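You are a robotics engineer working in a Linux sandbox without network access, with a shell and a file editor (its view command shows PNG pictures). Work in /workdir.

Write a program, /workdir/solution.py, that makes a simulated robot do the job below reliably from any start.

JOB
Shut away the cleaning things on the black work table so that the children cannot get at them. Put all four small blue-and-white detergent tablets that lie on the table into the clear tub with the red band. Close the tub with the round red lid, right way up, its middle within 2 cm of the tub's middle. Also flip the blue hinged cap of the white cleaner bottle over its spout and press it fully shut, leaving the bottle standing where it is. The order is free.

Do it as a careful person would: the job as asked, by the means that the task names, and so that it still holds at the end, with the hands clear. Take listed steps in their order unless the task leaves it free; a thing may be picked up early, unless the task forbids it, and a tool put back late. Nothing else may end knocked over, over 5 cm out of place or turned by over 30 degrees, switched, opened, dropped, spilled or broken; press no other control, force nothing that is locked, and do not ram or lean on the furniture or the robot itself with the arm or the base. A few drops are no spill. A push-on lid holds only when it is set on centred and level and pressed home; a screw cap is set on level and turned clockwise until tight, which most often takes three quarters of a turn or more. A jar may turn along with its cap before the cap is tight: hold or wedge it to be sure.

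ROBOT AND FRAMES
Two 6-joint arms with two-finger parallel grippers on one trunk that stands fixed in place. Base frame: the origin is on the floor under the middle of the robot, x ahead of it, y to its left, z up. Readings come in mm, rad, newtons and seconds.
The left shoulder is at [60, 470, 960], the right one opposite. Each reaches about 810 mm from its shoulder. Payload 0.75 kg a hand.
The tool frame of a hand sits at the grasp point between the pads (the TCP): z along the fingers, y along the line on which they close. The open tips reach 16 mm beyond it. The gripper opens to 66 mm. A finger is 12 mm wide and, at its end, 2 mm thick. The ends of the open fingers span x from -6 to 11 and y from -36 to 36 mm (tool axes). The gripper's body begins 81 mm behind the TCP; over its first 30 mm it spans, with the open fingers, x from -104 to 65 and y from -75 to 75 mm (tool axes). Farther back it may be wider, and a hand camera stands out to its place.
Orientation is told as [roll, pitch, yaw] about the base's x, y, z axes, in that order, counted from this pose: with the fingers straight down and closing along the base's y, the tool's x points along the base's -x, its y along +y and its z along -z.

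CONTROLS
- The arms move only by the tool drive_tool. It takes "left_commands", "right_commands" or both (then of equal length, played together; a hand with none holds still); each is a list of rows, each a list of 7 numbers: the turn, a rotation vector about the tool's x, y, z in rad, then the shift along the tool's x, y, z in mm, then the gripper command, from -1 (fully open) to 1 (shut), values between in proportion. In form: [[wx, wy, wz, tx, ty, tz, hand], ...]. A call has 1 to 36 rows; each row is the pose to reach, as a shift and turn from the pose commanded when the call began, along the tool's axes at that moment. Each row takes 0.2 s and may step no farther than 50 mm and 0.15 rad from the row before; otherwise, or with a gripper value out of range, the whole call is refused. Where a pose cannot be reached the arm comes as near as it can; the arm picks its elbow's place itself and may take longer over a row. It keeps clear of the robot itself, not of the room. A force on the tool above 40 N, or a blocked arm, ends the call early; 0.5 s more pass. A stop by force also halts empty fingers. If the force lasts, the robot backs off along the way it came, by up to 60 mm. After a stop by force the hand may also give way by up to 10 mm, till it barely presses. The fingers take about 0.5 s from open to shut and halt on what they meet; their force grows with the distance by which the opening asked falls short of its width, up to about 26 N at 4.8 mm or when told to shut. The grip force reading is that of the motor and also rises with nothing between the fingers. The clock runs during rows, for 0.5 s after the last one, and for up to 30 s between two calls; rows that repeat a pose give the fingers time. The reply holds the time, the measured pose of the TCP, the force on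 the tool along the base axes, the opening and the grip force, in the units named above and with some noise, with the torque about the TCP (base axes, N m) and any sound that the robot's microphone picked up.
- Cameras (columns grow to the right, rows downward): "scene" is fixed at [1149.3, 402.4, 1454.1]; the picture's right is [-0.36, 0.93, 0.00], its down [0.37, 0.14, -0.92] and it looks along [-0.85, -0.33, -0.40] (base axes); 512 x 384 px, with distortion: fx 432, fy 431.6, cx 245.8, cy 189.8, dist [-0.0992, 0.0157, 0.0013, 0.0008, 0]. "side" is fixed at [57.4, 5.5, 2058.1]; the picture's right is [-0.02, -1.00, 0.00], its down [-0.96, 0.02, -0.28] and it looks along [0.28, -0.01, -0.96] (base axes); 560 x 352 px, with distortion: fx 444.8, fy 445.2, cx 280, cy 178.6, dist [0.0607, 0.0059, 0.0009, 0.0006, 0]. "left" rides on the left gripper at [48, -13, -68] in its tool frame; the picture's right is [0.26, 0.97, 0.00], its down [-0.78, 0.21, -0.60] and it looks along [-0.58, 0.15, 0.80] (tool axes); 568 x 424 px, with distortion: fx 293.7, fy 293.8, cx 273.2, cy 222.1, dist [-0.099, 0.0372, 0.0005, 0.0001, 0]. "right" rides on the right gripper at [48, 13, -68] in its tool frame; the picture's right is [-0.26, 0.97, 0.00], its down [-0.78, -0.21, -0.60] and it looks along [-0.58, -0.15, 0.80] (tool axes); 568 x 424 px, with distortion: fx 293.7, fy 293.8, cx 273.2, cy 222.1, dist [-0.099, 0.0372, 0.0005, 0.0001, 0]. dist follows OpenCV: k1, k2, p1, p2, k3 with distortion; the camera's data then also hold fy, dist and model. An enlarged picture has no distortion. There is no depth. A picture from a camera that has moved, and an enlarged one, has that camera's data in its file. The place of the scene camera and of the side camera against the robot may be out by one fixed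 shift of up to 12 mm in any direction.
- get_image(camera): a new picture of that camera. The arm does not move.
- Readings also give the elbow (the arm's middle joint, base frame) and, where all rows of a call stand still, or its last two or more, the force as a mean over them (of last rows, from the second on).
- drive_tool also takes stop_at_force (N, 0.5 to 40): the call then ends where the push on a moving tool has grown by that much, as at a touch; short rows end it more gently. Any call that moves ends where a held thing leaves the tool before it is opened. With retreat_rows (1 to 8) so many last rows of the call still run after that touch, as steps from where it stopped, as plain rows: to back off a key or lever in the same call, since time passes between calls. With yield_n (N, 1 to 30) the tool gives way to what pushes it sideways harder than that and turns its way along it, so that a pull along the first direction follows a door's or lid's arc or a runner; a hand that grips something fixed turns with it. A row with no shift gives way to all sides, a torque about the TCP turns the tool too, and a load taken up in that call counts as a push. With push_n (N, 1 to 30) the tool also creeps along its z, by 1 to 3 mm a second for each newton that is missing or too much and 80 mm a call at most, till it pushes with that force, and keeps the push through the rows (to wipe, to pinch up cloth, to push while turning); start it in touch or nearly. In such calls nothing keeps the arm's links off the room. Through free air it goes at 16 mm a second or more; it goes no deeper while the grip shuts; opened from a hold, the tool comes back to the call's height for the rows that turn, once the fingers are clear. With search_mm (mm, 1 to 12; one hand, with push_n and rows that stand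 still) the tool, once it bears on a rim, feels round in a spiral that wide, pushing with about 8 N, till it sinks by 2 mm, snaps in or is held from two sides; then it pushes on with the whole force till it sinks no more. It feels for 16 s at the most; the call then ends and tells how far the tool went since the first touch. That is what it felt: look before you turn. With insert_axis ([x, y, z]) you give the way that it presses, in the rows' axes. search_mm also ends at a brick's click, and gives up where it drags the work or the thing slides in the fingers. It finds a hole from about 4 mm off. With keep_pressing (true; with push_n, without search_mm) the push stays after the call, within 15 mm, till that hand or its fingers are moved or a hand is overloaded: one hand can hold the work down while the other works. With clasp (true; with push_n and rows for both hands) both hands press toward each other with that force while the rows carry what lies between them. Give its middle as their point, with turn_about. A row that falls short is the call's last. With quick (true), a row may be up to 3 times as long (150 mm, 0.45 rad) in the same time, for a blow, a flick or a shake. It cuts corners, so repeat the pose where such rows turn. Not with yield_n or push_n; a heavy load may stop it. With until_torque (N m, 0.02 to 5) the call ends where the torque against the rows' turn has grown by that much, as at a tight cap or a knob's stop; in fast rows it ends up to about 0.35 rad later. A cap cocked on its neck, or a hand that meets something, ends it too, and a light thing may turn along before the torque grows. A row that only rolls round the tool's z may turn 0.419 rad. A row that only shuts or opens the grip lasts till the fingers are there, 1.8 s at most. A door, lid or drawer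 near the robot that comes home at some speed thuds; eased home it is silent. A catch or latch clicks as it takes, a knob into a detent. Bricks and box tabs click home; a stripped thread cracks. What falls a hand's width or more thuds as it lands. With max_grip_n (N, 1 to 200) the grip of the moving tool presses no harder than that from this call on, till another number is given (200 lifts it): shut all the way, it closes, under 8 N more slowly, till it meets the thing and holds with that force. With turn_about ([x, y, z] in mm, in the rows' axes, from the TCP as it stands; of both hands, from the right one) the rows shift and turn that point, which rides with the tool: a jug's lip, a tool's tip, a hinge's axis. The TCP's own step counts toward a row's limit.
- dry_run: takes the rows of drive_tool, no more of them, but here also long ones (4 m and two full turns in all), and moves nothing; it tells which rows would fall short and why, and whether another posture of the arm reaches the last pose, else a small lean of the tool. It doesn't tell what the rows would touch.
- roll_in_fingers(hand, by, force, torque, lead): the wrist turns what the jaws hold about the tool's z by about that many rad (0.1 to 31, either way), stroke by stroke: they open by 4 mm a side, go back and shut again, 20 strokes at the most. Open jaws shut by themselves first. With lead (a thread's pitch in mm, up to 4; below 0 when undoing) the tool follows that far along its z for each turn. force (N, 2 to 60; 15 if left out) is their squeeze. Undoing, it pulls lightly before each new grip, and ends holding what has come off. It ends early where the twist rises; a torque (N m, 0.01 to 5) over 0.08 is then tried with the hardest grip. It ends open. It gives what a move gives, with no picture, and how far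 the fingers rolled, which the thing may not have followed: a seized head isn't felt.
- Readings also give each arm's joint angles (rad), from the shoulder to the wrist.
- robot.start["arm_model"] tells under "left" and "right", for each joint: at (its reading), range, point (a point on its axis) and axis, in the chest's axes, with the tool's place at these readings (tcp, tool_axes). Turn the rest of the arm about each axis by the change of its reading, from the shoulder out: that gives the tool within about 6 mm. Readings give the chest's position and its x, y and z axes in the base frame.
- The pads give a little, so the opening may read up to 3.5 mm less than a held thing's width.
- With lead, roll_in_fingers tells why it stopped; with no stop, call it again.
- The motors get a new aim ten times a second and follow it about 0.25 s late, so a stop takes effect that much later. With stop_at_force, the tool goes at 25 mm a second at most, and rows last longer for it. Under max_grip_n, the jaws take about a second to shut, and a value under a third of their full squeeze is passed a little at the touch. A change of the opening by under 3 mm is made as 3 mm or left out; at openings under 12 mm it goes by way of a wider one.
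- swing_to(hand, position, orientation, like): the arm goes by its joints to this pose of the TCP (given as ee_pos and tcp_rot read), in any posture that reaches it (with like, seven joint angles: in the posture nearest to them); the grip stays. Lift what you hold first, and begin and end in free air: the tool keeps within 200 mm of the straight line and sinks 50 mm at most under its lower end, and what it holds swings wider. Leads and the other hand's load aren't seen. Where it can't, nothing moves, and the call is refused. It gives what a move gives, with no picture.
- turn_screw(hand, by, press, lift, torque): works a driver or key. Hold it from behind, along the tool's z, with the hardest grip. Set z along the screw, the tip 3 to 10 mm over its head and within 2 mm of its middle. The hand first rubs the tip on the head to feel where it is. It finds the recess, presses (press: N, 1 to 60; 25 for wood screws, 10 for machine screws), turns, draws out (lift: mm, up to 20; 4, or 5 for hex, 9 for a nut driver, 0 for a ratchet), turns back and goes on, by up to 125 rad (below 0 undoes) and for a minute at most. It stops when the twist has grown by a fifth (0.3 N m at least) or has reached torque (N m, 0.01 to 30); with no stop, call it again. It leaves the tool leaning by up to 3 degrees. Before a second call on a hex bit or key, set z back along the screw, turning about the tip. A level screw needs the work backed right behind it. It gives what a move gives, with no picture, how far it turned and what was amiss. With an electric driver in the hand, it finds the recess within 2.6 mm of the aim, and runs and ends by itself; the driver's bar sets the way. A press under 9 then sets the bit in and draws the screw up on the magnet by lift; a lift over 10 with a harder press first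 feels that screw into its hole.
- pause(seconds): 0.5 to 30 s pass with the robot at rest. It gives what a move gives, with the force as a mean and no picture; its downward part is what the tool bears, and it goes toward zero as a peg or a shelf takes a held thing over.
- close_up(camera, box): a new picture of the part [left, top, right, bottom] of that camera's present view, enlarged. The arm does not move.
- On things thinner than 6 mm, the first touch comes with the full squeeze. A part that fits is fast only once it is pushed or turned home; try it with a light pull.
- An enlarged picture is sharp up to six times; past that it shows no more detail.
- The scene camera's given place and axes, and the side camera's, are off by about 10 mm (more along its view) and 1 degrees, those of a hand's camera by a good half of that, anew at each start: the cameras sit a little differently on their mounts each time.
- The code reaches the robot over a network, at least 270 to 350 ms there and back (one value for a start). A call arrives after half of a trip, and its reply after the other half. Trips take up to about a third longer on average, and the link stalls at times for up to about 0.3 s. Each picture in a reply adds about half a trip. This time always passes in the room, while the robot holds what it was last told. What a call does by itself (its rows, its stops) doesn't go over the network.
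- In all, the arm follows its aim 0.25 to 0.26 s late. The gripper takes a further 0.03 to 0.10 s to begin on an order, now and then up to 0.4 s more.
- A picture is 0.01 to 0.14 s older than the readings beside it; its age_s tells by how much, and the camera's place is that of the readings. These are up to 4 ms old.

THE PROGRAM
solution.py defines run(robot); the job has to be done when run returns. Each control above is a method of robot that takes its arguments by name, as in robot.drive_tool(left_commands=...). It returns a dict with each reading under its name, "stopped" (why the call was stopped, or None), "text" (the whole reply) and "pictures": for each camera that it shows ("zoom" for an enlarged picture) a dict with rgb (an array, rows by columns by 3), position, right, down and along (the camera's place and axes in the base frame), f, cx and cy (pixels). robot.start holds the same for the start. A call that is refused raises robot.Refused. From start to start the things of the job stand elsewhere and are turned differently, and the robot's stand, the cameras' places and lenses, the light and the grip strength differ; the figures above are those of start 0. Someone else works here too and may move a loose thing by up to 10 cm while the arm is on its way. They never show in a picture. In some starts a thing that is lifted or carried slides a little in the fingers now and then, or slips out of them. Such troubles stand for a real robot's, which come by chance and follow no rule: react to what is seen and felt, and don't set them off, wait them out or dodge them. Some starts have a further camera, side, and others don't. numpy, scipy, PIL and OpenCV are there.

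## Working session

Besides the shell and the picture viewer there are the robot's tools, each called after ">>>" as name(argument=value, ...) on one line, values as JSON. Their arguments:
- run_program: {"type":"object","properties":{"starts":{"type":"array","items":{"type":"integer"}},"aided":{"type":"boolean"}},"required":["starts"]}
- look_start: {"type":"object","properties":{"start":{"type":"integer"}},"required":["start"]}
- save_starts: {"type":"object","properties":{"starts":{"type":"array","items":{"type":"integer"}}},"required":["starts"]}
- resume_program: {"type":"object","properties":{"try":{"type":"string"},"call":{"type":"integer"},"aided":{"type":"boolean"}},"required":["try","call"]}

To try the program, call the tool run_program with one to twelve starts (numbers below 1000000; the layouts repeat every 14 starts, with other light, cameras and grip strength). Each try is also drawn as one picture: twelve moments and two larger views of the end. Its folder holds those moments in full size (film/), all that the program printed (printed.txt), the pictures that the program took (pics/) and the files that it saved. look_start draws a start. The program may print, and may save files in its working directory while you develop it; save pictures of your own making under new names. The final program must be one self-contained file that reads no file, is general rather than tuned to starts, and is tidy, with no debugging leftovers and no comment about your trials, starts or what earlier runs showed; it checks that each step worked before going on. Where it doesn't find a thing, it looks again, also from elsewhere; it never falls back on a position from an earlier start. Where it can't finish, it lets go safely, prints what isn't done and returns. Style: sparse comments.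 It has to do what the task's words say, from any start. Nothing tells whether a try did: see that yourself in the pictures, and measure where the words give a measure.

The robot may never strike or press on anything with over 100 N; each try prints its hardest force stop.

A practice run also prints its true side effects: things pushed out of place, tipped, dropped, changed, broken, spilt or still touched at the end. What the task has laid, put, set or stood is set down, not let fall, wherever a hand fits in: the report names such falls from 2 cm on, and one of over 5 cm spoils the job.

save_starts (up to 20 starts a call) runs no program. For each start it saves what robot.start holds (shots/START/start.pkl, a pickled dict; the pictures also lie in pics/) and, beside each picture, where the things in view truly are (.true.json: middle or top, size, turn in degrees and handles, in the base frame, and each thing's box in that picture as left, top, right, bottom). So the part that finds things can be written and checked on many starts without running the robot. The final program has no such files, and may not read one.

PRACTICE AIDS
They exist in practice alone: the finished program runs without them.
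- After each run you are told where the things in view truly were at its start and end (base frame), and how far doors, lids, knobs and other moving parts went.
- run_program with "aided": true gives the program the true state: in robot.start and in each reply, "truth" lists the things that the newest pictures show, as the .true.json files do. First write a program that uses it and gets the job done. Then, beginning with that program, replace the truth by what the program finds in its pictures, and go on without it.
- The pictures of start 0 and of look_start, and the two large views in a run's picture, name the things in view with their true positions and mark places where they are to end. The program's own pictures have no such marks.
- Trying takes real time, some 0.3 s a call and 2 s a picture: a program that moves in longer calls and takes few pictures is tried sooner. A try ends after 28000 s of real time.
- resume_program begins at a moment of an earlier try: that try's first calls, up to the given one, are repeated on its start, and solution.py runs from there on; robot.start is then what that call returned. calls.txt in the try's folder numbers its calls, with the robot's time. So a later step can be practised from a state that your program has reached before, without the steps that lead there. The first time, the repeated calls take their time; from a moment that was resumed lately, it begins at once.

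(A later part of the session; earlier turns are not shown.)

>>> run_program(starts=[42,43,44,45,46,47,48,49,50,51,52,53], aided=true)

```text
start 42: the program ran to its end; ended at 477 s after 197 calls; force stops 0; side effects: none; picture: runs/023_start42/film.png
truly, at the start (base frame, mm): detergent tablet middle [339.0, -39.0, 936.0], turned -159.0 degrees; detergent tub middle [519.0, 75.0, 966.0], turned -99.0 degrees; detergent tablet middle [323.0, 107.0, 936.0], turned -94.0 degrees; detergent tablet middle [603.0, 237.0, 936.0], turned -112.0 degrees; detergent tablet middle [380.0, -87.0, 936.0], turned 4.0 degrees; red tub lid middle [407.0, 359.0, 937.0], turned 120.0 degrees; cream cleaner flip lid middle [530.0, -70.0, 1142.0], turned to 150.0 degrees (shut 0.0, open 150.0); brass pestle middle [575.0, 635.0, 998.0], turned -90.0 degrees; sour cherry middle [593.0, 401.0, 942.0], turned -90.0 degrees; sour cherry middle [593.0, 378.0, 942.0], turned -90.0 degrees; saucer middle [605.0, 390.0, 937.0], turned -90.0 degrees; sour cherry middle [616.0, 401.0, 942.0], turned -90.0 degrees; side plate middle [620.0, -455.0, 937.0], turned -90.0 degrees; sour cherry middle [616.0, 378.0, 942.0], turned -90.0 degrees; brass mortar middle [640.0, 540.0, 964.0], turned -90.0 degrees; pomegranate half middle [650.0, -294.0, 947.0], turned -90.0 degrees
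truly, at the end (base frame, mm): detergent tablet middle [549.0, 74.0, 940.0], turned -51.0 degrees; detergent tub middle [519.0, 75.0, 966.0], turned -99.0 degrees; detergent tablet middle [531.0, 45.0, 940.0], turned 121.0 degrees; detergent tablet middle [550.0, 83.0, 956.0], turned -35.0 degrees; detergent tablet middle [533.0, 46.0, 956.0], turned -61.0 degrees; red tub lid middle [516.0, 71.0, 1012.0], turned 120.0 degrees; cream cleaner flip lid middle [490.0, -70.0, 1138.0], turned to -0.0 degrees (shut 0.0, open 150.0); brass pestle middle [575.0, 635.0, 998.0], turned -90.0 degrees; sour cherry middle [593.0, 401.0, 942.0], turned -90.0 degrees; sour cherry middle [593.0, 378.0, 942.0], turned -90.0 degrees; saucer middle [605.0, 390.0, 937.0], turned -90.0 degrees; sour cherry middle [616.0, 401.0, 942.0], turned -90.0 degrees; side plate middle [620.0, -455.0, 937.0], turned -90.0 degrees; sour cherry middle [616.0, 378.0, 942.0], turned -90.0 degrees; brass mortar middle [640.0, 540.0, 964.0], turned -90.0 degrees; pomegranate half middle [650.0, -294.0, 947.0], turned -90.0 degrees
truly, parts that move: cream cleaner flip lid turns from 0 (shut) to 150 (open) degrees: 150 at the start, -0 to 150 on the way, -0 at the end; cherry stoner plunger slides from 0 (shut) to 22 (open) mm: -0 at the start, -0 to -0 on the way, -0 at the end; press lever turns from 0 (shut) to 62 (open) degrees: 0 at the start, 0 to 0 on the way, 0 at the end
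Done.

start 43: the program ran to its end; ended at 500 s after 206 calls; force stops 0; side effects: none; picture: runs/023_start43/film.png
truly, at the start (base frame, mm): detergent tablet middle [432.0, -164.0, 936.0], turned 155.0 degrees; detergent tub middle [501.0, -31.0, 966.0], turned 175.0 degrees; detergent tablet middle [397.0, -94.0, 936.0], turned -58.0 degrees; detergent tablet middle [525.0, 204.0, 936.0], turned -54.0 degrees; detergent tablet middle [344.0, -289.0, 936.0], turned -21.0 degrees; red tub lid middle [360.0, 224.0, 937.0], turned 131.0 degrees; cream cleaner flip lid middle [530.0, -170.0, 1142.0], turned to 150.0 degrees (shut 0.0, open 150.0); brass pestle middle [575.0, 535.0, 998.0], turned -90.0 degrees; cream cleaner middle [490.0, -170.0, 1031.0], turned -90.0 degrees; brass mortar middle [640.0, 440.0, 964.0], turned -90.0 degrees; side plate middle [620.0, -555.0, 937.0], turned -90.0 degrees; sour cherry middle [593.0, 301.0, 942.0], turned -90.0 degrees; sour cherry middle [593.0, 278.0, 942.0], turned -90.0 degrees; tea glass middle [580.0, -240.0, 969.0], turned -90.0 degrees; pomegranate half middle [650.0, -394.0, 947.0], turned -90.0 degrees; saucer middle [605.0, 290.0, 937.0], turned -90.0 degrees
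truly, at the end (base frame, mm): detergent tablet middle [505.0, -9.0, 940.0], turned -160.0 degrees; detergent tub middle [501.0, -31.0, 966.0], turned 175.0 degrees; detergent tablet middle [538.0, -36.0, 956.0], turned -111.0 degrees; detergent tablet middle [509.0, -10.0, 956.0], turned -75.0 degrees; detergent tablet middle [532.0, -36.0, 940.0], turned -175.0 degrees; red tub lid middle [499.0, -31.0, 1012.0], turned 122.0 degrees; cream cleaner flip lid middle [490.0, -170.0, 1138.0], turned to 0.0 degrees (shut 0.0, open 150.0); brass pestle middle [575.0, 535.0, 998.0], turned -90.0 degrees; cream cleaner middle [490.0, -170.0, 1031.0], turned -90.0 degrees; brass mortar middle [640.0, 440.0, 964.0], turned -90.0 degrees; side plate middle [620.0, -555.0, 937.0], turned -90.0 degrees; sour cherry middle [593.0, 301.0, 942.0], turned -90.0 degrees; tea glass middle [580.0, -240.0, 969.0], turned -90.0 degrees; sour cherry middle [593.0, 278.0, 942.0], turned -90.0 degrees; pomegranate half middle [650.0, -394.0, 947.0], turned -90.0 degrees; saucer middle [605.0, 290.0, 937.0], turned -90.0 degrees
truly, parts that move: cream cleaner flip lid turns from 0 (shut) to 150 (open) degrees: 150 at the start, 0 to 150 on the way, 0 at the end; cherry stoner plunger slides from 0 (shut) to 22 (open) mm: -0 at the start, -0 to -0 on the way, -0 at the end; press lever turns from 0 (shut) to 62 (open) degrees: 0 at the start, 0 to 0 on the way, 0 at the end
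Done.

start 44: the program ran to its end; ended at 489 s after 197 calls; force stops 0; side effects: none; picture: runs/023_start44/film.png
truly, at the start (base frame, mm): detergent tablet middle [259.0, 123.0, 936.0], turned 147.0 degrees; detergent tub middle [498.0, 149.0, 966.0], turned -14.0 degrees; detergent tablet middle [288.0, 178.0, 936.0], turned 70.0 degrees; detergent tablet middle [493.0, 335.0, 936.0], turned -114.0 degrees; detergent tablet middle [270.0, -29.0, 936.0], turned -123.0 degrees; red tub lid middle [311.0, 328.0, 937.0], turned -96.0 degrees; cream cleaner flip lid middle [480.0, -20.0, 1142.0], turned to 150.0 degrees (shut 0.0, open 150.0); sour cherry middle [543.0, 451.0, 942.0], turned -90.0 degrees; sour cherry middle [543.0, 428.0, 942.0], turned -90.0 degrees; saucer middle [555.0, 440.0, 937.0], turned -90.0 degrees; sour cherry middle [566.0, 451.0, 942.0], turned -90.0 degrees; sour cherry middle [566.0, 428.0, 942.0], turned -90.0 degrees; side plate middle [570.0, -405.0, 937.0], turned -90.0 degrees; brass pestle middle [525.0, 685.0, 998.0], turned -90.0 degrees; brass mortar middle [590.0, 590.0, 964.0], turned -90.0 degrees; cherry stoner plunger middle [680.0, 430.0, 1071.0], slid to -0.0 (shut 0.0, open 22.0)
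truly, at the end (base frame, mm): detergent tablet middle [504.0, 180.0, 940.0], turned -47.0 degrees; detergent tub middle [498.0, 148.0, 966.0], turned -13.0 degrees; detergent tablet middle [480.0, 142.0, 940.0], turned 175.0 degrees; detergent tablet middle [524.0, 143.0, 940.0], turned -16.0 degrees; detergent tablet middle [525.0, 135.0, 956.0], turned -36.0 degrees; red tub lid middle [498.0, 147.0, 1012.0], turned -70.0 degrees; cream cleaner flip lid middle [440.0, -20.0, 1138.0], turned to 0.0 degrees (shut 0.0, open 150.0); sour cherry middle [543.0, 451.0, 942.0], turned -90.0 degrees; sour cherry middle [543.0, 428.0, 942.0], turned -90.0 degrees; saucer middle [555.0, 440.0, 937.0], turned -90.0 degrees; sour cherry middle [566.0, 451.0, 942.0], turned -90.0 degrees; sour cherry middle [566.0, 428.0, 942.0], turned -90.0 degrees; side plate middle [570.0, -405.0, 937.0], turned -90.0 degrees; brass pestle middle [525.0, 685.0, 998.0], turned -90.0 degrees; brass mortar middle [590.0, 590.0, 964.0], turned -90.0 degrees; cherry stoner plunger middle [680.0, 430.0, 1071.0], slid to -0.0 (shut 0.0, open 22.0)
truly, parts that move: cream cleaner flip lid turns from 0 (shut) to 150 (open) degrees: 150 at the start, 0 to 150 on the way, 0 at the end; cherry stoner plunger slides from 0 (shut) to 22 (open) mm: -0 at the start, -0 to -0 on the way, -0 at the end; press lever turns from 0 (shut) to 62 (open) degrees: 0 at the start, 0 to 0 on the way, 0 at the end
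Done.

start 45: the program ran to its end; ended at 459 s after 187 calls; force stops 0; side effects: none; picture: runs/023_start45/film.png
truly, at the start (base frame, mm): detergent tablet middle [402.0, 17.0, 936.0], turned 44.0 degrees; detergent tub middle [589.0, 80.0, 966.0], turned 82.0 degrees; detergent tablet middle [475.0, 67.0, 936.0], turned -12.0 degrees; detergent tablet middle [651.0, 242.0, 936.0], turned 143.0 degrees; detergent tablet middle [358.0, -114.0, 936.0], turned 174.0 degrees; red tub lid middle [437.0, 313.0, 937.0], turned -156.0 degrees; cream cleaner flip lid middle [580.0, -70.0, 1142.0], turned to 150.0 degrees (shut 0.0, open 150.0); brass pestle middle [625.0, 635.0, 998.0], turned -90.0 degrees; sour cherry middle [643.0, 401.0, 942.0], turned -90.0 degrees; sour cherry middle [643.0, 378.0, 942.0], turned -90.0 degrees; saucer middle [655.0, 390.0, 937.0], turned -90.0 degrees; sour cherry middle [666.0, 401.0, 942.0], turned -90.0 degrees; sour cherry middle [666.0, 378.0, 942.0], turned -90.0 degrees; side plate middle [670.0, -455.0, 937.0], turned -90.0 degrees; brass mortar middle [690.0, 540.0, 964.0], turned -90.0 degrees
truly, at the end (base frame, mm): detergent tablet middle [561.0, 105.0, 950.0], turned 139.0 degrees; detergent tub middle [589.0, 80.0, 966.0], turned 83.0 degrees; detergent tablet middle [621.0, 68.0, 940.0], turned -18.0 degrees; detergent tablet middle [619.0, 66.0, 956.0], turned 161.0 degrees; detergent tablet middle [595.0, 79.0, 949.0], turned 53.0 degrees; red tub lid middle [585.0, 78.0, 1012.0], turned -158.0 degrees; cream cleaner flip lid middle [540.0, -70.0, 1138.0], turned to -0.0 degrees (shut 0.0, open 150.0); brass pestle middle [625.0, 635.0, 998.0], turned -90.0 degrees;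 sour cherry middle [643.0, 401.0, 942.0], turned -90.0 degrees; sour cherry middle [643.0, 378.0, 942.0], turned -90.0 degrees; saucer middle [655.0, 390.0, 937.0], turned -90.0 degrees; sour cherry middle [666.0, 401.0, 942.0], turned -90.0 degrees; sour cherry middle [666.0, 378.0, 942.0], turned -90.0 degrees; side plate middle [670.0, -455.0, 937.0], turned -90.0 degrees; brass mortar middle [690.0, 540.0, 964.0], turned -90.0 degrees
truly, parts that move: cream cleaner flip lid turns from 0 (shut) to 150 (open) degrees: 150 at the start, -0 to 150 on the way, -0 at the end; cherry stoner plunger slides from 0 (shut) to 22 (open) mm: -0 at the start, -0 to -0 on the way, -0 at the end; press lever turns from 0 (shut) to 62 (open) degrees: 0 at the start, 0 to 0 on the way, 0 at the end
Done.

start 46: the program ran to its end; ended at 449 s after 185 calls; force stops 0; side effects: none; picture: runs/023_start46/film.png
truly, at the start (base frame, mm): detergent tablet middle [368.0, -15.0, 936.0], turned -119.0 degrees; detergent tub middle [487.0, 122.0, 966.0], turned -87.0 degrees; detergent tablet middle [285.0, 162.0, 936.0], turned -95.0 degrees; detergent tablet middle [505.0, 256.0, 936.0], turned -49.0 degrees; detergent tablet middle [245.0, -111.0, 936.0], turned -107.0 degrees; red tub lid middle [372.0, 353.0, 937.0], turned 8.0 degrees; cream cleaner flip lid middle [480.0, -70.0, 1142.0], turned to 150.0 degrees (shut 0.0, open 150.0); brass pestle middle [525.0, 635.0, 998.0], turned -90.0 degrees; sour cherry middle [543.0, 401.0, 942.0], turned -90.0 degrees; sour cherry middle [543.0, 378.0, 942.0], turned -90.0 degrees; saucer middle [555.0, 390.0, 937.0], turned -90.0 degrees; side plate middle [570.0, -455.0, 937.0], turned -90.0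 degrees; sour cherry middle [566.0, 401.0, 942.0], turned -90.0 degrees; sour cherry middle [566.0, 378.0, 942.0], turned -90.0 degrees; brass mortar middle [590.0, 540.0, 964.0], turned -90.0 degrees; cherry stoner plunger middle [680.0, 380.0, 1071.0], slid to -0.0 (shut 0.0, open 22.0)
truly, at the end (base frame, mm): detergent tablet middle [516.0, 139.0, 940.0], turned -38.0 degrees; detergent tub middle [487.0, 122.0, 966.0], turned -87.0 degrees; detergent tablet middle [497.0, 102.0, 940.0], turned -148.0 degrees; detergent tablet middle [483.0, 131.0, 940.0], turned -48.0 degrees; detergent tablet middle [500.0, 97.0, 956.0], turned -78.0 degrees; red tub lid middle [485.0, 120.0, 1012.0], turned 9.0 degrees; cream cleaner flip lid middle [440.0, -70.0, 1138.0], turned to -0.0 degrees (shut 0.0, open 150.0); brass pestle middle [525.0, 635.0, 998.0], turned -90.0 degrees; sour cherry middle [543.0, 401.0, 942.0], turned -90.0 degrees; sour cherry middle [543.0, 378.0, 942.0], turned -90.0 degrees; saucer middle [555.0, 390.0, 937.0], turned -90.0 degrees; sour cherry middle [566.0, 401.0, 942.0], turned -90.0 degrees; side plate middle [570.0, -455.0, 937.0], turned -90.0 degrees; sour cherry middle [566.0, 378.0, 942.0], turned -90.0 degrees; brass mortar middle [590.0, 540.0, 964.0], turned -90.0 degrees; cherry stoner plunger middle [680.0, 380.0, 1071.0], slid to -0.0 (shut 0.0, open 22.0)
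truly, parts that move: cream cleaner flip lid turns from 0 (shut) to 150 (open) degrees: 150 at the start, -0 to 150 on the way, -0 at the end; cherry stoner plunger slides from 0 (shut) to 22 (open) mm: -0 at the start, -0 to -0 on the way, -0 at the end; press lever turns from 0 (shut) to 62 (open) degrees: 0 at the start, 0 to 0 on the way, 0 at the end
Done.

start 47: the program ran to its end; ended at 451 s after 187 calls; force stops 0; side effects: none; picture: runs/023_start47/film.png
truly, at the start (base frame, mm): detergent tablet middle [243.0, 68.0, 936.0], turned 107.0 degrees; detergent tub middle [502.0, 65.0, 966.0], turned -178.0 degrees; detergent tablet middle [238.0, 127.0, 936.0], turned -47.0 degrees; detergent tablet middle [495.0, 192.0, 936.0], turned -6.0 degrees; detergent tablet middle [333.0, -75.0, 936.0], turned 159.0 degrees; red tub lid middle [330.0, 259.0, 937.0], turned -179.0 degrees; cream cleaner flip lid middle [480.0, -70.0, 1142.0], turned to 150.0 degrees (shut 0.0, open 150.0); brass pestle middle [525.0, 635.0, 998.0], turned -90.0 degrees; sour cherry middle [543.0, 401.0, 942.0], turned -90.0 degrees; sour cherry middle [543.0, 378.0, 942.0], turned -90.0 degrees; saucer middle [555.0, 390.0, 937.0], turned -90.0 degrees; sour cherry middle [566.0, 401.0, 942.0], turned -90.0 degrees; side plate middle [570.0, -455.0, 937.0], turned -90.0 degrees; sour cherry middle [566.0, 378.0, 942.0], turned -90.0 degrees; brass mortar middle [590.0, 540.0, 964.0], turned -90.0 degrees; cherry stoner plunger middle [680.0, 380.0, 1071.0], slid to -0.0 (shut 0.0, open 22.0)
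truly, at the end (base frame, mm): detergent tablet middle [514.0, 38.0, 940.0], turned -61.0 degrees; detergent tub middle [502.0, 65.0, 966.0], turned -178.0 degrees; detergent tablet middle [507.0, 43.0, 956.0], turned 118.0 degrees; detergent tablet middle [531.0, 70.0, 940.0], turned 115.0 degrees; detergent tablet middle [532.0, 76.0, 956.0], turned 179.0 degrees; red tub lid middle [500.0, 63.0, 1012.0], turned -178.0 degrees; cream cleaner flip lid middle [440.0, -70.0, 1138.0], turned to 0.0 degrees (shut 0.0, open 150.0); brass pestle middle [525.0, 635.0, 998.0], turned -90.0 degrees; sour cherry middle [543.0, 401.0, 942.0], turned -90.0 degrees; sour cherry middle [543.0, 378.0, 942.0], turned -90.0 degrees; saucer middle [555.0, 390.0, 937.0], turned -90.0 degrees; sour cherry middle [566.0, 401.0, 942.0], turned -90.0 degrees; side plate middle [570.0, -455.0, 937.0], turned -90.0 degrees; sour cherry middle [566.0, 378.0, 942.0], turned -90.0 degrees; brass mortar middle [590.0, 540.0, 964.0], turned -90.0 degrees; cherry stoner plunger middle [680.0, 380.0, 1071.0], slid to -0.0 (shut 0.0, open 22.0)
truly, parts that move: cream cleaner flip lid turns from 0 (shut) to 150 (open) degrees: 150 at the start, 0 to 150 on the way, 0 at the end; cherry stoner plunger slides from 0 (shut) to 22 (open) mm: -0 at the start, -0 to -0 on the way, -0 at the end; press lever turns from 0 (shut) to 62 (open) degrees: 0 at the start, 0 to 0 on the way, 0 at the end
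Done.

start 48: the program ran to its end; ended at 520 s after 214 calls; force stops 0; side effects: none; picture: runs/023_start48/film.png
truly, at the start (base frame, mm): detergent tablet middle [345.0, 175.0, 936.0], turned -29.0 degrees; detergent tub middle [520.0, 140.0, 966.0], turned -90.0 degrees; detergent tablet middle [415.0, 172.0, 936.0], turned -77.0 degrees; detergent tablet middle [542.0, 251.0, 936.0], turned -111.0 degrees; detergent tablet middle [376.0, -145.0, 936.0], turned -2.0 degrees; red tub lid middle [372.0, 424.0, 937.0], turned 18.0 degrees; cream cleaner flip lid middle [530.0, -20.0, 1142.0], turned to 150.0 degrees (shut 0.0, open 150.0); sour cherry middle [593.0, 451.0, 942.0], turned -90.0 degrees; sour cherry middle [593.0, 428.0, 942.0], turned -90.0 degrees; saucer middle [605.0, 440.0, 937.0], turned -90.0 degrees; sour cherry middle [616.0, 451.0, 942.0], turned -90.0 degrees; sour cherry middle [616.0, 428.0, 942.0], turned -90.0 degrees; brass pestle middle [575.0, 685.0, 998.0], turned -90.0 degrees; side plate middle [620.0, -405.0, 937.0], turned -90.0 degrees; brass mortar middle [640.0, 590.0, 964.0], turned -90.0 degrees; cherry stoner plunger middle [730.0, 430.0, 1071.0], slid to -0.0 (shut 0.0, open 22.0)
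truly, at the end (base frame, mm): detergent tablet middle [553.0, 136.0, 940.0], turned 165.0 degrees; detergent tub middle [520.0, 140.0, 966.0], turned -90.0 degrees; detergent tablet middle [553.0, 133.0, 956.0], turned -105.0 degrees; detergent tablet middle [517.0, 115.0, 940.0], turned 13.0 degrees; detergent tablet middle [516.0, 111.0, 956.0], turned 105.0 degrees; red tub lid middle [517.0, 137.0, 1012.0], turned 17.0 degrees; cream cleaner flip lid middle [490.0, -20.0, 1138.0], turned to -0.0 degrees (shut 0.0, open 150.0); sour cherry middle [593.0, 451.0, 942.0], turned -90.0 degrees; sour cherry middle [593.0, 428.0, 942.0], turned -90.0 degrees; saucer middle [605.0, 440.0, 937.0], turned -90.0 degrees; sour cherry middle [616.0, 451.0, 942.0], turned -90.0 degrees; sour cherry middle [616.0, 428.0, 942.0], turned -90.0 degrees; brass pestle middle [575.0, 685.0, 998.0], turned -90.0 degrees; side plate middle [620.0, -405.0, 937.0], turned -90.0 degrees; brass mortar middle [640.0, 590.0, 964.0], turned -90.0 degrees; cherry stoner plunger middle [730.0, 430.0, 1071.0], slid to -0.0 (shut 0.0, open 22.0)
truly, parts that move: cream cleaner flip lid turns from 0 (shut) to 150 (open) degrees: 150 at the start, -0 to 150 on the way, -0 at the end; cherry stoner plunger slides from 0 (shut) to 22 (open) mm: -0 at the start, -0 to -0 on the way, -0 at the end; press lever turns from 0 (shut) to 62 (open) degrees: 0 at the start, 0 to 0 on the way, 0 at the end
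Done.

start 49: the program ran to its end; ended at 453 s after 181 calls; force stops 0; side effects: none; picture: runs/023_start49/film.png
truly, at the start (base frame, mm): detergent tablet middle [399.0, 51.0, 936.0], turned 152.0 degrees; detergent tub middle [524.0, 172.0, 966.0], turned 23.0 degrees; detergent tablet middle [400.0, 110.0, 936.0], turned 145.0 degrees; detergent tablet middle [548.0, 363.0, 936.0], turned -124.0 degrees; detergent tablet middle [453.0, -63.0, 936.0], turned 96.0 degrees; red tub lid middle [386.0, 420.0, 937.0], turned 131.0 degrees; cream cleaner flip lid middle [530.0, 30.0, 1142.0], turned to 150.0 degrees (shut 0.0, open 150.0); sour cherry middle [593.0, 478.0, 942.0], turned -90.0 degrees; sour cherry middle [593.0, 501.0, 942.0], turned -90.0 degrees; saucer middle [605.0, 490.0, 937.0], turned -90.0 degrees; sour cherry middle [616.0, 478.0, 942.0], turned -90.0 degrees; sour cherry middle [616.0, 501.0, 942.0], turned -90.0 degrees; side plate middle [620.0, -355.0, 937.0], turned -90.0 degrees; brass pestle middle [575.0, 735.0, 998.0], turned -90.0 degrees; brass mortar middle [640.0, 640.0, 964.0], turned -90.0 degrees; cherry stoner plunger middle [730.0, 480.0, 1071.0], slid to -0.0 (shut 0.0, open 22.0)
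truly, at the end (base frame, mm): detergent tablet middle [527.0, 195.0, 940.0], turned -64.0 degrees; detergent tub middle [524.0, 172.0, 966.0], turned 24.0 degrees; detergent tablet middle [536.0, 155.0, 956.0], turned 108.0 degrees; detergent tablet middle [537.0, 156.0, 940.0], turned 58.0 degrees; detergent tablet middle [525.0, 198.0, 956.0], turned 48.0 degrees; red tub lid middle [521.0, 170.0, 1012.0], turned 132.0 degrees; cream cleaner flip lid middle [490.0, 30.0, 1138.0], turned to -0.0 degrees (shut 0.0, open 150.0); sour cherry middle [593.0, 478.0, 942.0], turned -90.0 degrees; sour cherry middle [593.0, 501.0, 942.0], turned -90.0 degrees; saucer middle [605.0, 490.0, 937.0], turned -90.0 degrees; sour cherry middle [616.0, 478.0, 942.0], turned -90.0 degrees; sour cherry middle [616.0, 501.0, 942.0], turned -90.0 degrees; side plate middle [620.0, -355.0, 937.0], turned -90.0 degrees; brass pestle middle [575.0, 735.0, 998.0], turned -90.0 degrees; brass mortar middle [640.0, 640.0, 964.0], turned -90.0 degrees; cherry stoner plunger middle [730.0, 480.0, 1071.0], slid to -0.0 (shut 0.0, open 22.0)
truly, parts that move: cream cleaner flip lid turns from 0 (shut) to 150 (open) degrees: 150 at the start, -0 to 150 on the way, -0 at the end; cherry stoner plunger slides from 0 (shut) to 22 (open) mm: -0 at the start, -0 to -0 on the way, -0 at the end; press lever turns from 0 (shut) to 62 (open) degrees: 0 at the start, 0 to 0 on the way, 0 at the end
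Done.

start 50: the program ran to its end; ended at 466 s after 189 calls; force stops 0; side effects: none; picture: runs/023_start50/film.png
truly, at the start (base frame, mm): detergent tablet middle [351.0, 64.0, 936.0], turned -102.0 degrees; detergent tub middle [475.0, 83.0, 966.0], turned 1.0 degrees; detergent tablet middle [322.0, 143.0, 936.0], turned -98.0 degrees; detergent tablet middle [572.0, 266.0, 936.0], turned -7.0 degrees; detergent tablet middle [342.0, -75.0, 936.0], turned -110.0 degrees; red tub lid middle [375.0, 317.0, 937.0], turned -114.0 degrees; cream cleaner flip lid middle [530.0, -70.0, 1142.0], turned to 150.0 degrees (shut 0.0, open 150.0); brass pestle middle [575.0, 635.0, 998.0], turned -90.0 degrees; sour cherry middle [593.0, 401.0, 942.0], turned -90.0 degrees; sour cherry middle [593.0, 378.0, 942.0], turned -90.0 degrees; saucer middle [605.0, 390.0, 937.0], turned -90.0 degrees; side plate middle [620.0, -455.0, 937.0], turned -90.0 degrees; sour cherry middle [616.0, 401.0, 942.0], turned -90.0 degrees; sour cherry middle [616.0, 378.0, 942.0], turned -90.0 degrees; brass mortar middle [640.0, 540.0, 964.0], turned -90.0 degrees; pomegranate half middle [650.0, -294.0, 947.0], turned -90.0 degrees
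truly, at the end (base frame, mm): detergent tablet middle [494.0, 89.0, 956.0], turned -12.0 degrees; detergent tub middle [475.0, 83.0, 966.0], turned 1.0 degrees; detergent tablet middle [490.0, 91.0, 940.0], turned 158.0 degrees; detergent tablet middle [476.0, 54.0, 940.0], turned -82.0 degrees; detergent tablet middle [477.0, 52.0, 956.0], turned -82.0 degrees; red tub lid middle [473.0, 82.0, 1012.0], turned -115.0 degrees; cream cleaner flip lid middle [490.0, -70.0, 1138.0], turned to 0.0 degrees (shut 0.0, open 150.0); brass pestle middle [575.0, 635.0, 998.0], turned -90.0 degrees; sour cherry middle [593.0, 401.0, 942.0], turned -90.0 degrees; sour cherry middle [593.0, 378.0, 942.0], turned -90.0 degrees; saucer middle [605.0, 390.0, 937.0], turned -90.0 degrees; sour cherry middle [616.0, 401.0, 942.0], turned -90.0 degrees; sour cherry middle [616.0, 378.0, 942.0], turned -90.0 degrees; side plate middle [620.0, -455.0, 937.0], turned -90.0 degrees; brass mortar middle [640.0, 540.0, 964.0], turned -90.0 degrees; pomegranate half middle [650.0, -294.0, 947.0], turned -90.0 degrees
truly, parts that move: cream cleaner flip lid turns from 0 (shut) to 150 (open) degrees: 150 at the start, 0 to 150 on the way, 0 at the end; cherry stoner plunger slides from 0 (shut) to 22 (open) mm: -0 at the start, -0 to -0 on the way, -0 at the end; press lever turns from 0 (shut) to 62 (open) degrees: 0 at the start, 0 to 0 on the way, 0 at the end
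Done.

start 51: the program ran to its end; ended at 452 s after 186 calls; force stops 0; side effects: none; picture: runs/023_start51/film.png
truly, at the start (base frame, mm): detergent tablet middle [332.0, 15.0, 936.0], turned -20.0 degrees; detergent tub middle [558.0, 65.0, 966.0], turned 176.0 degrees; detergent tablet middle [372.0, 147.0, 936.0], turned 97.0 degrees; detergent tablet middle [607.0, 295.0, 936.0], turned 56.0 degrees; detergent tablet middle [332.0, -34.0, 936.0], turned 74.0 degrees; red tub lid middle [415.0, 310.0, 937.0], turned 152.0 degrees; cream cleaner flip lid middle [530.0, -70.0, 1142.0], turned to 150.0 degrees (shut 0.0, open 150.0); brass pestle middle [575.0, 635.0, 998.0], turned -90.0 degrees; sour cherry middle [593.0, 401.0, 942.0], turned -90.0 degrees; sour cherry middle [593.0, 378.0, 942.0], turned -90.0 degrees; saucer middle [605.0, 390.0, 937.0], turned -90.0 degrees; side plate middle [620.0, -455.0, 937.0], turned -90.0 degrees; sour cherry middle [616.0, 401.0, 942.0], turned -90.0 degrees; sour cherry middle [616.0, 378.0, 942.0], turned -90.0 degrees; brass mortar middle [640.0, 540.0, 964.0], turned -90.0 degrees; pomegranate half middle [650.0, -294.0, 947.0], turned -90.0 degrees
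truly, at the end (base frame, mm): detergent tablet middle [552.0, 31.0, 940.0], turned 65.0 degrees; detergent tub middle [557.0, 66.0, 966.0], turned 176.0 degrees; detergent tablet middle [572.0, 62.0, 940.0], turned -19.0 degrees; detergent tablet middle [552.0, 30.0, 956.0], turned -106.0 degrees; detergent tablet middle [574.0, 63.0, 956.0], turned 84.0 degrees; red tub lid middle [555.0, 63.0, 1012.0], turned 150.0 degrees; cream cleaner flip lid middle [490.0, -70.0, 1138.0], turned to -0.0 degrees (shut 0.0, open 150.0); brass pestle middle [575.0, 635.0, 998.0], turned -90.0 degrees; sour cherry middle [593.0, 401.0, 942.0], turned -90.0 degrees; sour cherry middle [593.0, 378.0, 942.0], turned -90.0 degrees; saucer middle [605.0, 390.0, 937.0], turned -90.0 degrees; sour cherry middle [616.0, 401.0, 942.0], turned -90.0 degrees; sour cherry middle [616.0, 378.0, 942.0], turned -90.0 degrees; side plate middle [620.0, -455.0, 937.0], turned -90.0 degrees; brass mortar middle [640.0, 540.0, 964.0], turned -90.0 degrees; cherry stoner plunger middle [730.0, 380.0, 1071.0], slid to -0.0 (shut 0.0, open 22.0)
truly, parts that move: cream cleaner flip lid turns from 0 (shut) to 150 (open) degrees: 150 at the start, -0 to 150 on the way, -0 at the end; cherry stoner plunger slides from 0 (shut) to 22 (open) mm: -0 at the start, -0 to -0 on the way, -0 at the end; press lever turns from 0 (shut) to 62 (open) degrees: 0 at the start, 0 to 0 on the way, 0 at the end
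Done.

start 52: the program ran to its end; ended at 455 s after 192 calls; force stops 3, the hardest at 40 N; side effects: none; picture: runs/023_start52/film.png
truly, at the start (base frame, mm): detergent tablet middle [314.0, 113.0, 936.0], turned 82.0 degrees; detergent tub middle [512.0, 83.0, 966.0], turned 6.0 degrees; detergent tablet middle [399.0, 138.0, 936.0], turned 4.0 degrees; detergent tablet middle [604.0, 219.0, 936.0], turned 176.0 degrees; detergent tablet middle [315.0, 63.0, 936.0], turned -87.0 degrees; red tub lid middle [361.0, 280.0, 937.0], turned -5.0 degrees; cream cleaner flip lid middle [530.0, -70.0, 1142.0], turned to 150.0 degrees (shut 0.0, open 150.0); brass pestle middle [575.0, 635.0, 998.0], turned -90.0 degrees; sour cherry middle [593.0, 401.0, 942.0], turned -90.0 degrees; sour cherry middle [593.0, 378.0, 942.0], turned -90.0 degrees; saucer middle [605.0, 390.0, 937.0], turned -90.0 degrees; side plate middle [620.0, -455.0, 937.0], turned -90.0 degrees; sour cherry middle [616.0, 401.0, 942.0], turned -90.0 degrees; sour cherry middle [616.0, 378.0, 942.0], turned -90.0 degrees; brass mortar middle [640.0, 540.0, 964.0], turned -90.0 degrees; pomegranate half middle [650.0, -294.0, 947.0], turned -90.0 degrees
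truly, at the end (base frame, mm): detergent tablet middle [536.0, 94.0, 940.0], turned 94.0 degrees; detergent tub middle [514.0, 80.0, 966.0], turned 8.0 degrees; detergent tablet middle [534.0, 51.0, 956.0], turned 51.0 degrees; detergent tablet middle [539.0, 98.0, 956.0], turned -175.0 degrees; detergent tablet middle [528.0, 51.0, 940.0], turned 122.0 degrees; red tub lid middle [514.0, 80.0, 1011.0], turned -3.0 degrees; cream cleaner flip lid middle [490.0, -70.0, 1138.0], turned to 0.0 degrees (shut 0.0, open 150.0); brass pestle middle [575.0, 635.0, 998.0], turned -90.0 degrees; sour cherry middle [593.0, 401.0, 942.0], turned -90.0 degrees; sour cherry middle [593.0, 378.0, 942.0], turned -90.0 degrees; saucer middle [605.0, 390.0, 937.0], turned -90.0 degrees; sour cherry middle [616.0, 401.0, 942.0], turned -90.0 degrees; sour cherry middle [616.0, 378.0, 942.0], turned -90.0 degrees; side plate middle [620.0, -455.0, 937.0], turned -90.0 degrees; brass mortar middle [640.0, 540.0, 964.0], turned -90.0 degrees; cherry stoner plunger middle [730.0, 380.0, 1071.0], slid to -0.0 (shut 0.0, open 22.0)
truly, parts that move: cream cleaner flip lid turns from 0 (shut) to 150 (open) degrees: 150 at the start, 0 to 150 on the way, 0 at the end; cherry stoner plunger slides from 0 (shut) to 22 (open) mm: -0 at the start, -0 to -0 on the way, -0 at the end; press lever turns from 0 (shut) to 62 (open) degrees: 0 at the start, 0 to 0 on the way, 0 at the end
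Done.

start 53: the program ran to its end; ended at 452 s after 189 calls; force stops 0; side effects: none; picture: runs/023_start53/film.png
truly, at the start (base frame, mm): detergent tablet middle [314.0, 205.0, 936.0], turned 62.0 degrees; detergent tub middle [442.0, 121.0, 966.0], turned -109.0 degrees; detergent tablet middle [247.0, 261.0, 936.0], turned 162.0 degrees; detergent tablet middle [559.0, 264.0, 936.0], turned -44.0 degrees; detergent tablet middle [302.0, -125.0, 936.0], turned 117.0 degrees; red tub lid middle [309.0, 414.0, 937.0], turned -56.0 degrees; cream cleaner flip lid middle [480.0, -20.0, 1142.0], turned to 150.0 degrees (shut 0.0, open 150.0); sour cherry middle [543.0, 451.0, 942.0], turned -90.0 degrees; sour cherry middle [543.0, 428.0, 942.0], turned -90.0 degrees; saucer middle [555.0, 440.0, 937.0], turned -90.0 degrees; sour cherry middle [566.0, 451.0, 942.0], turned -90.0 degrees; sour cherry middle [566.0, 428.0, 942.0], turned -90.0 degrees; brass pestle middle [525.0, 685.0, 998.0], turned -90.0 degrees; side plate middle [570.0, -405.0, 937.0], turned -90.0 degrees; brass mortar middle [590.0, 590.0, 964.0], turned -90.0 degrees; cherry stoner plunger middle [680.0, 430.0, 1071.0], slid to -0.0 (shut 0.0, open 22.0)
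truly, at the end (base frame, mm): detergent tablet middle [454.0, 97.0, 940.0], turned 119.0 degrees; detergent tub middle [442.0, 121.0, 966.0], turned -108.0 degrees; detergent tablet middle [436.0, 134.0, 940.0], turned -71.0 degrees; detergent tablet middle [466.0, 147.0, 950.0], turned -140.0 degrees; detergent tablet middle [454.0, 93.0, 956.0], turned 138.0 degrees; red tub lid middle [440.0, 119.0, 1011.0], turned -56.0 degrees; cream cleaner flip lid middle [440.0, -20.0, 1138.0], turned to -0.0 degrees (shut 0.0, open 150.0); sour cherry middle [543.0, 451.0, 942.0], turned -90.0 degrees; sour cherry middle [543.0, 428.0, 942.0], turned -90.0 degrees; saucer middle [555.0, 440.0, 937.0], turned -90.0 degrees; sour cherry middle [566.0, 451.0, 942.0], turned -90.0 degrees; sour cherry middle [566.0, 428.0, 942.0], turned -90.0 degrees; brass pestle middle [525.0, 685.0, 998.0], turned -90.0 degrees; side plate middle [570.0, -405.0, 937.0], turned -90.0 degrees; brass mortar middle [590.0, 590.0, 964.0], turned -90.0 degrees; cherry stoner plunger middle [680.0, 430.0, 1071.0], slid to -0.0 (shut 0.0, open 22.0)
truly, parts that move: cream cleaner flip lid turns from 0 (shut) to 150 (open) degrees: 150 at the start, -0 to 150 on the way, -0 at the end; cherry stoner plunger slides from 0 (shut) to 22 (open) mm: -0 at the start, -0 to -0 on the way, -0 at the end
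Done.
```

```bash
cd /workdir; ls; wc -l src/*.py solution.py; ls runs | tail -20
```

```text
an1.py
an2.py
an3.py
an4.py
audit.py
ba0.py
ba1.py
build.py
core.py
design.py
ed.py
err0.py
fit0.py
free.pkl
hooks
lib0.py
mock.py
mont.py
o1.txt
o2.txt
off.py
pics
replay.py
rerun.py
rows.pkl
runs
shots
solution.py
src
src_v0
start0
stops.py
summ.py
sv
t.py
t2.py
v
   312 src/a_core.py
   199 src/b_calib.py
   306 src/c_find.py
   290 src/d_plan.py
   138 src/e_cap.py
   186 src/f_tablets.py
   197 src/g_lid.py
    24 src/h_job.py
  1724 solution.py
  3376 total
021_start34
021_start35
022_start36
022_start37
022_start38
022_start39
022_start40
022_start41
023_start42
023_start43
023_start44
023_start45
023_start46
023_start47
023_start48
023_start49
023_start50
023_start51
023_start52
023_start53
```

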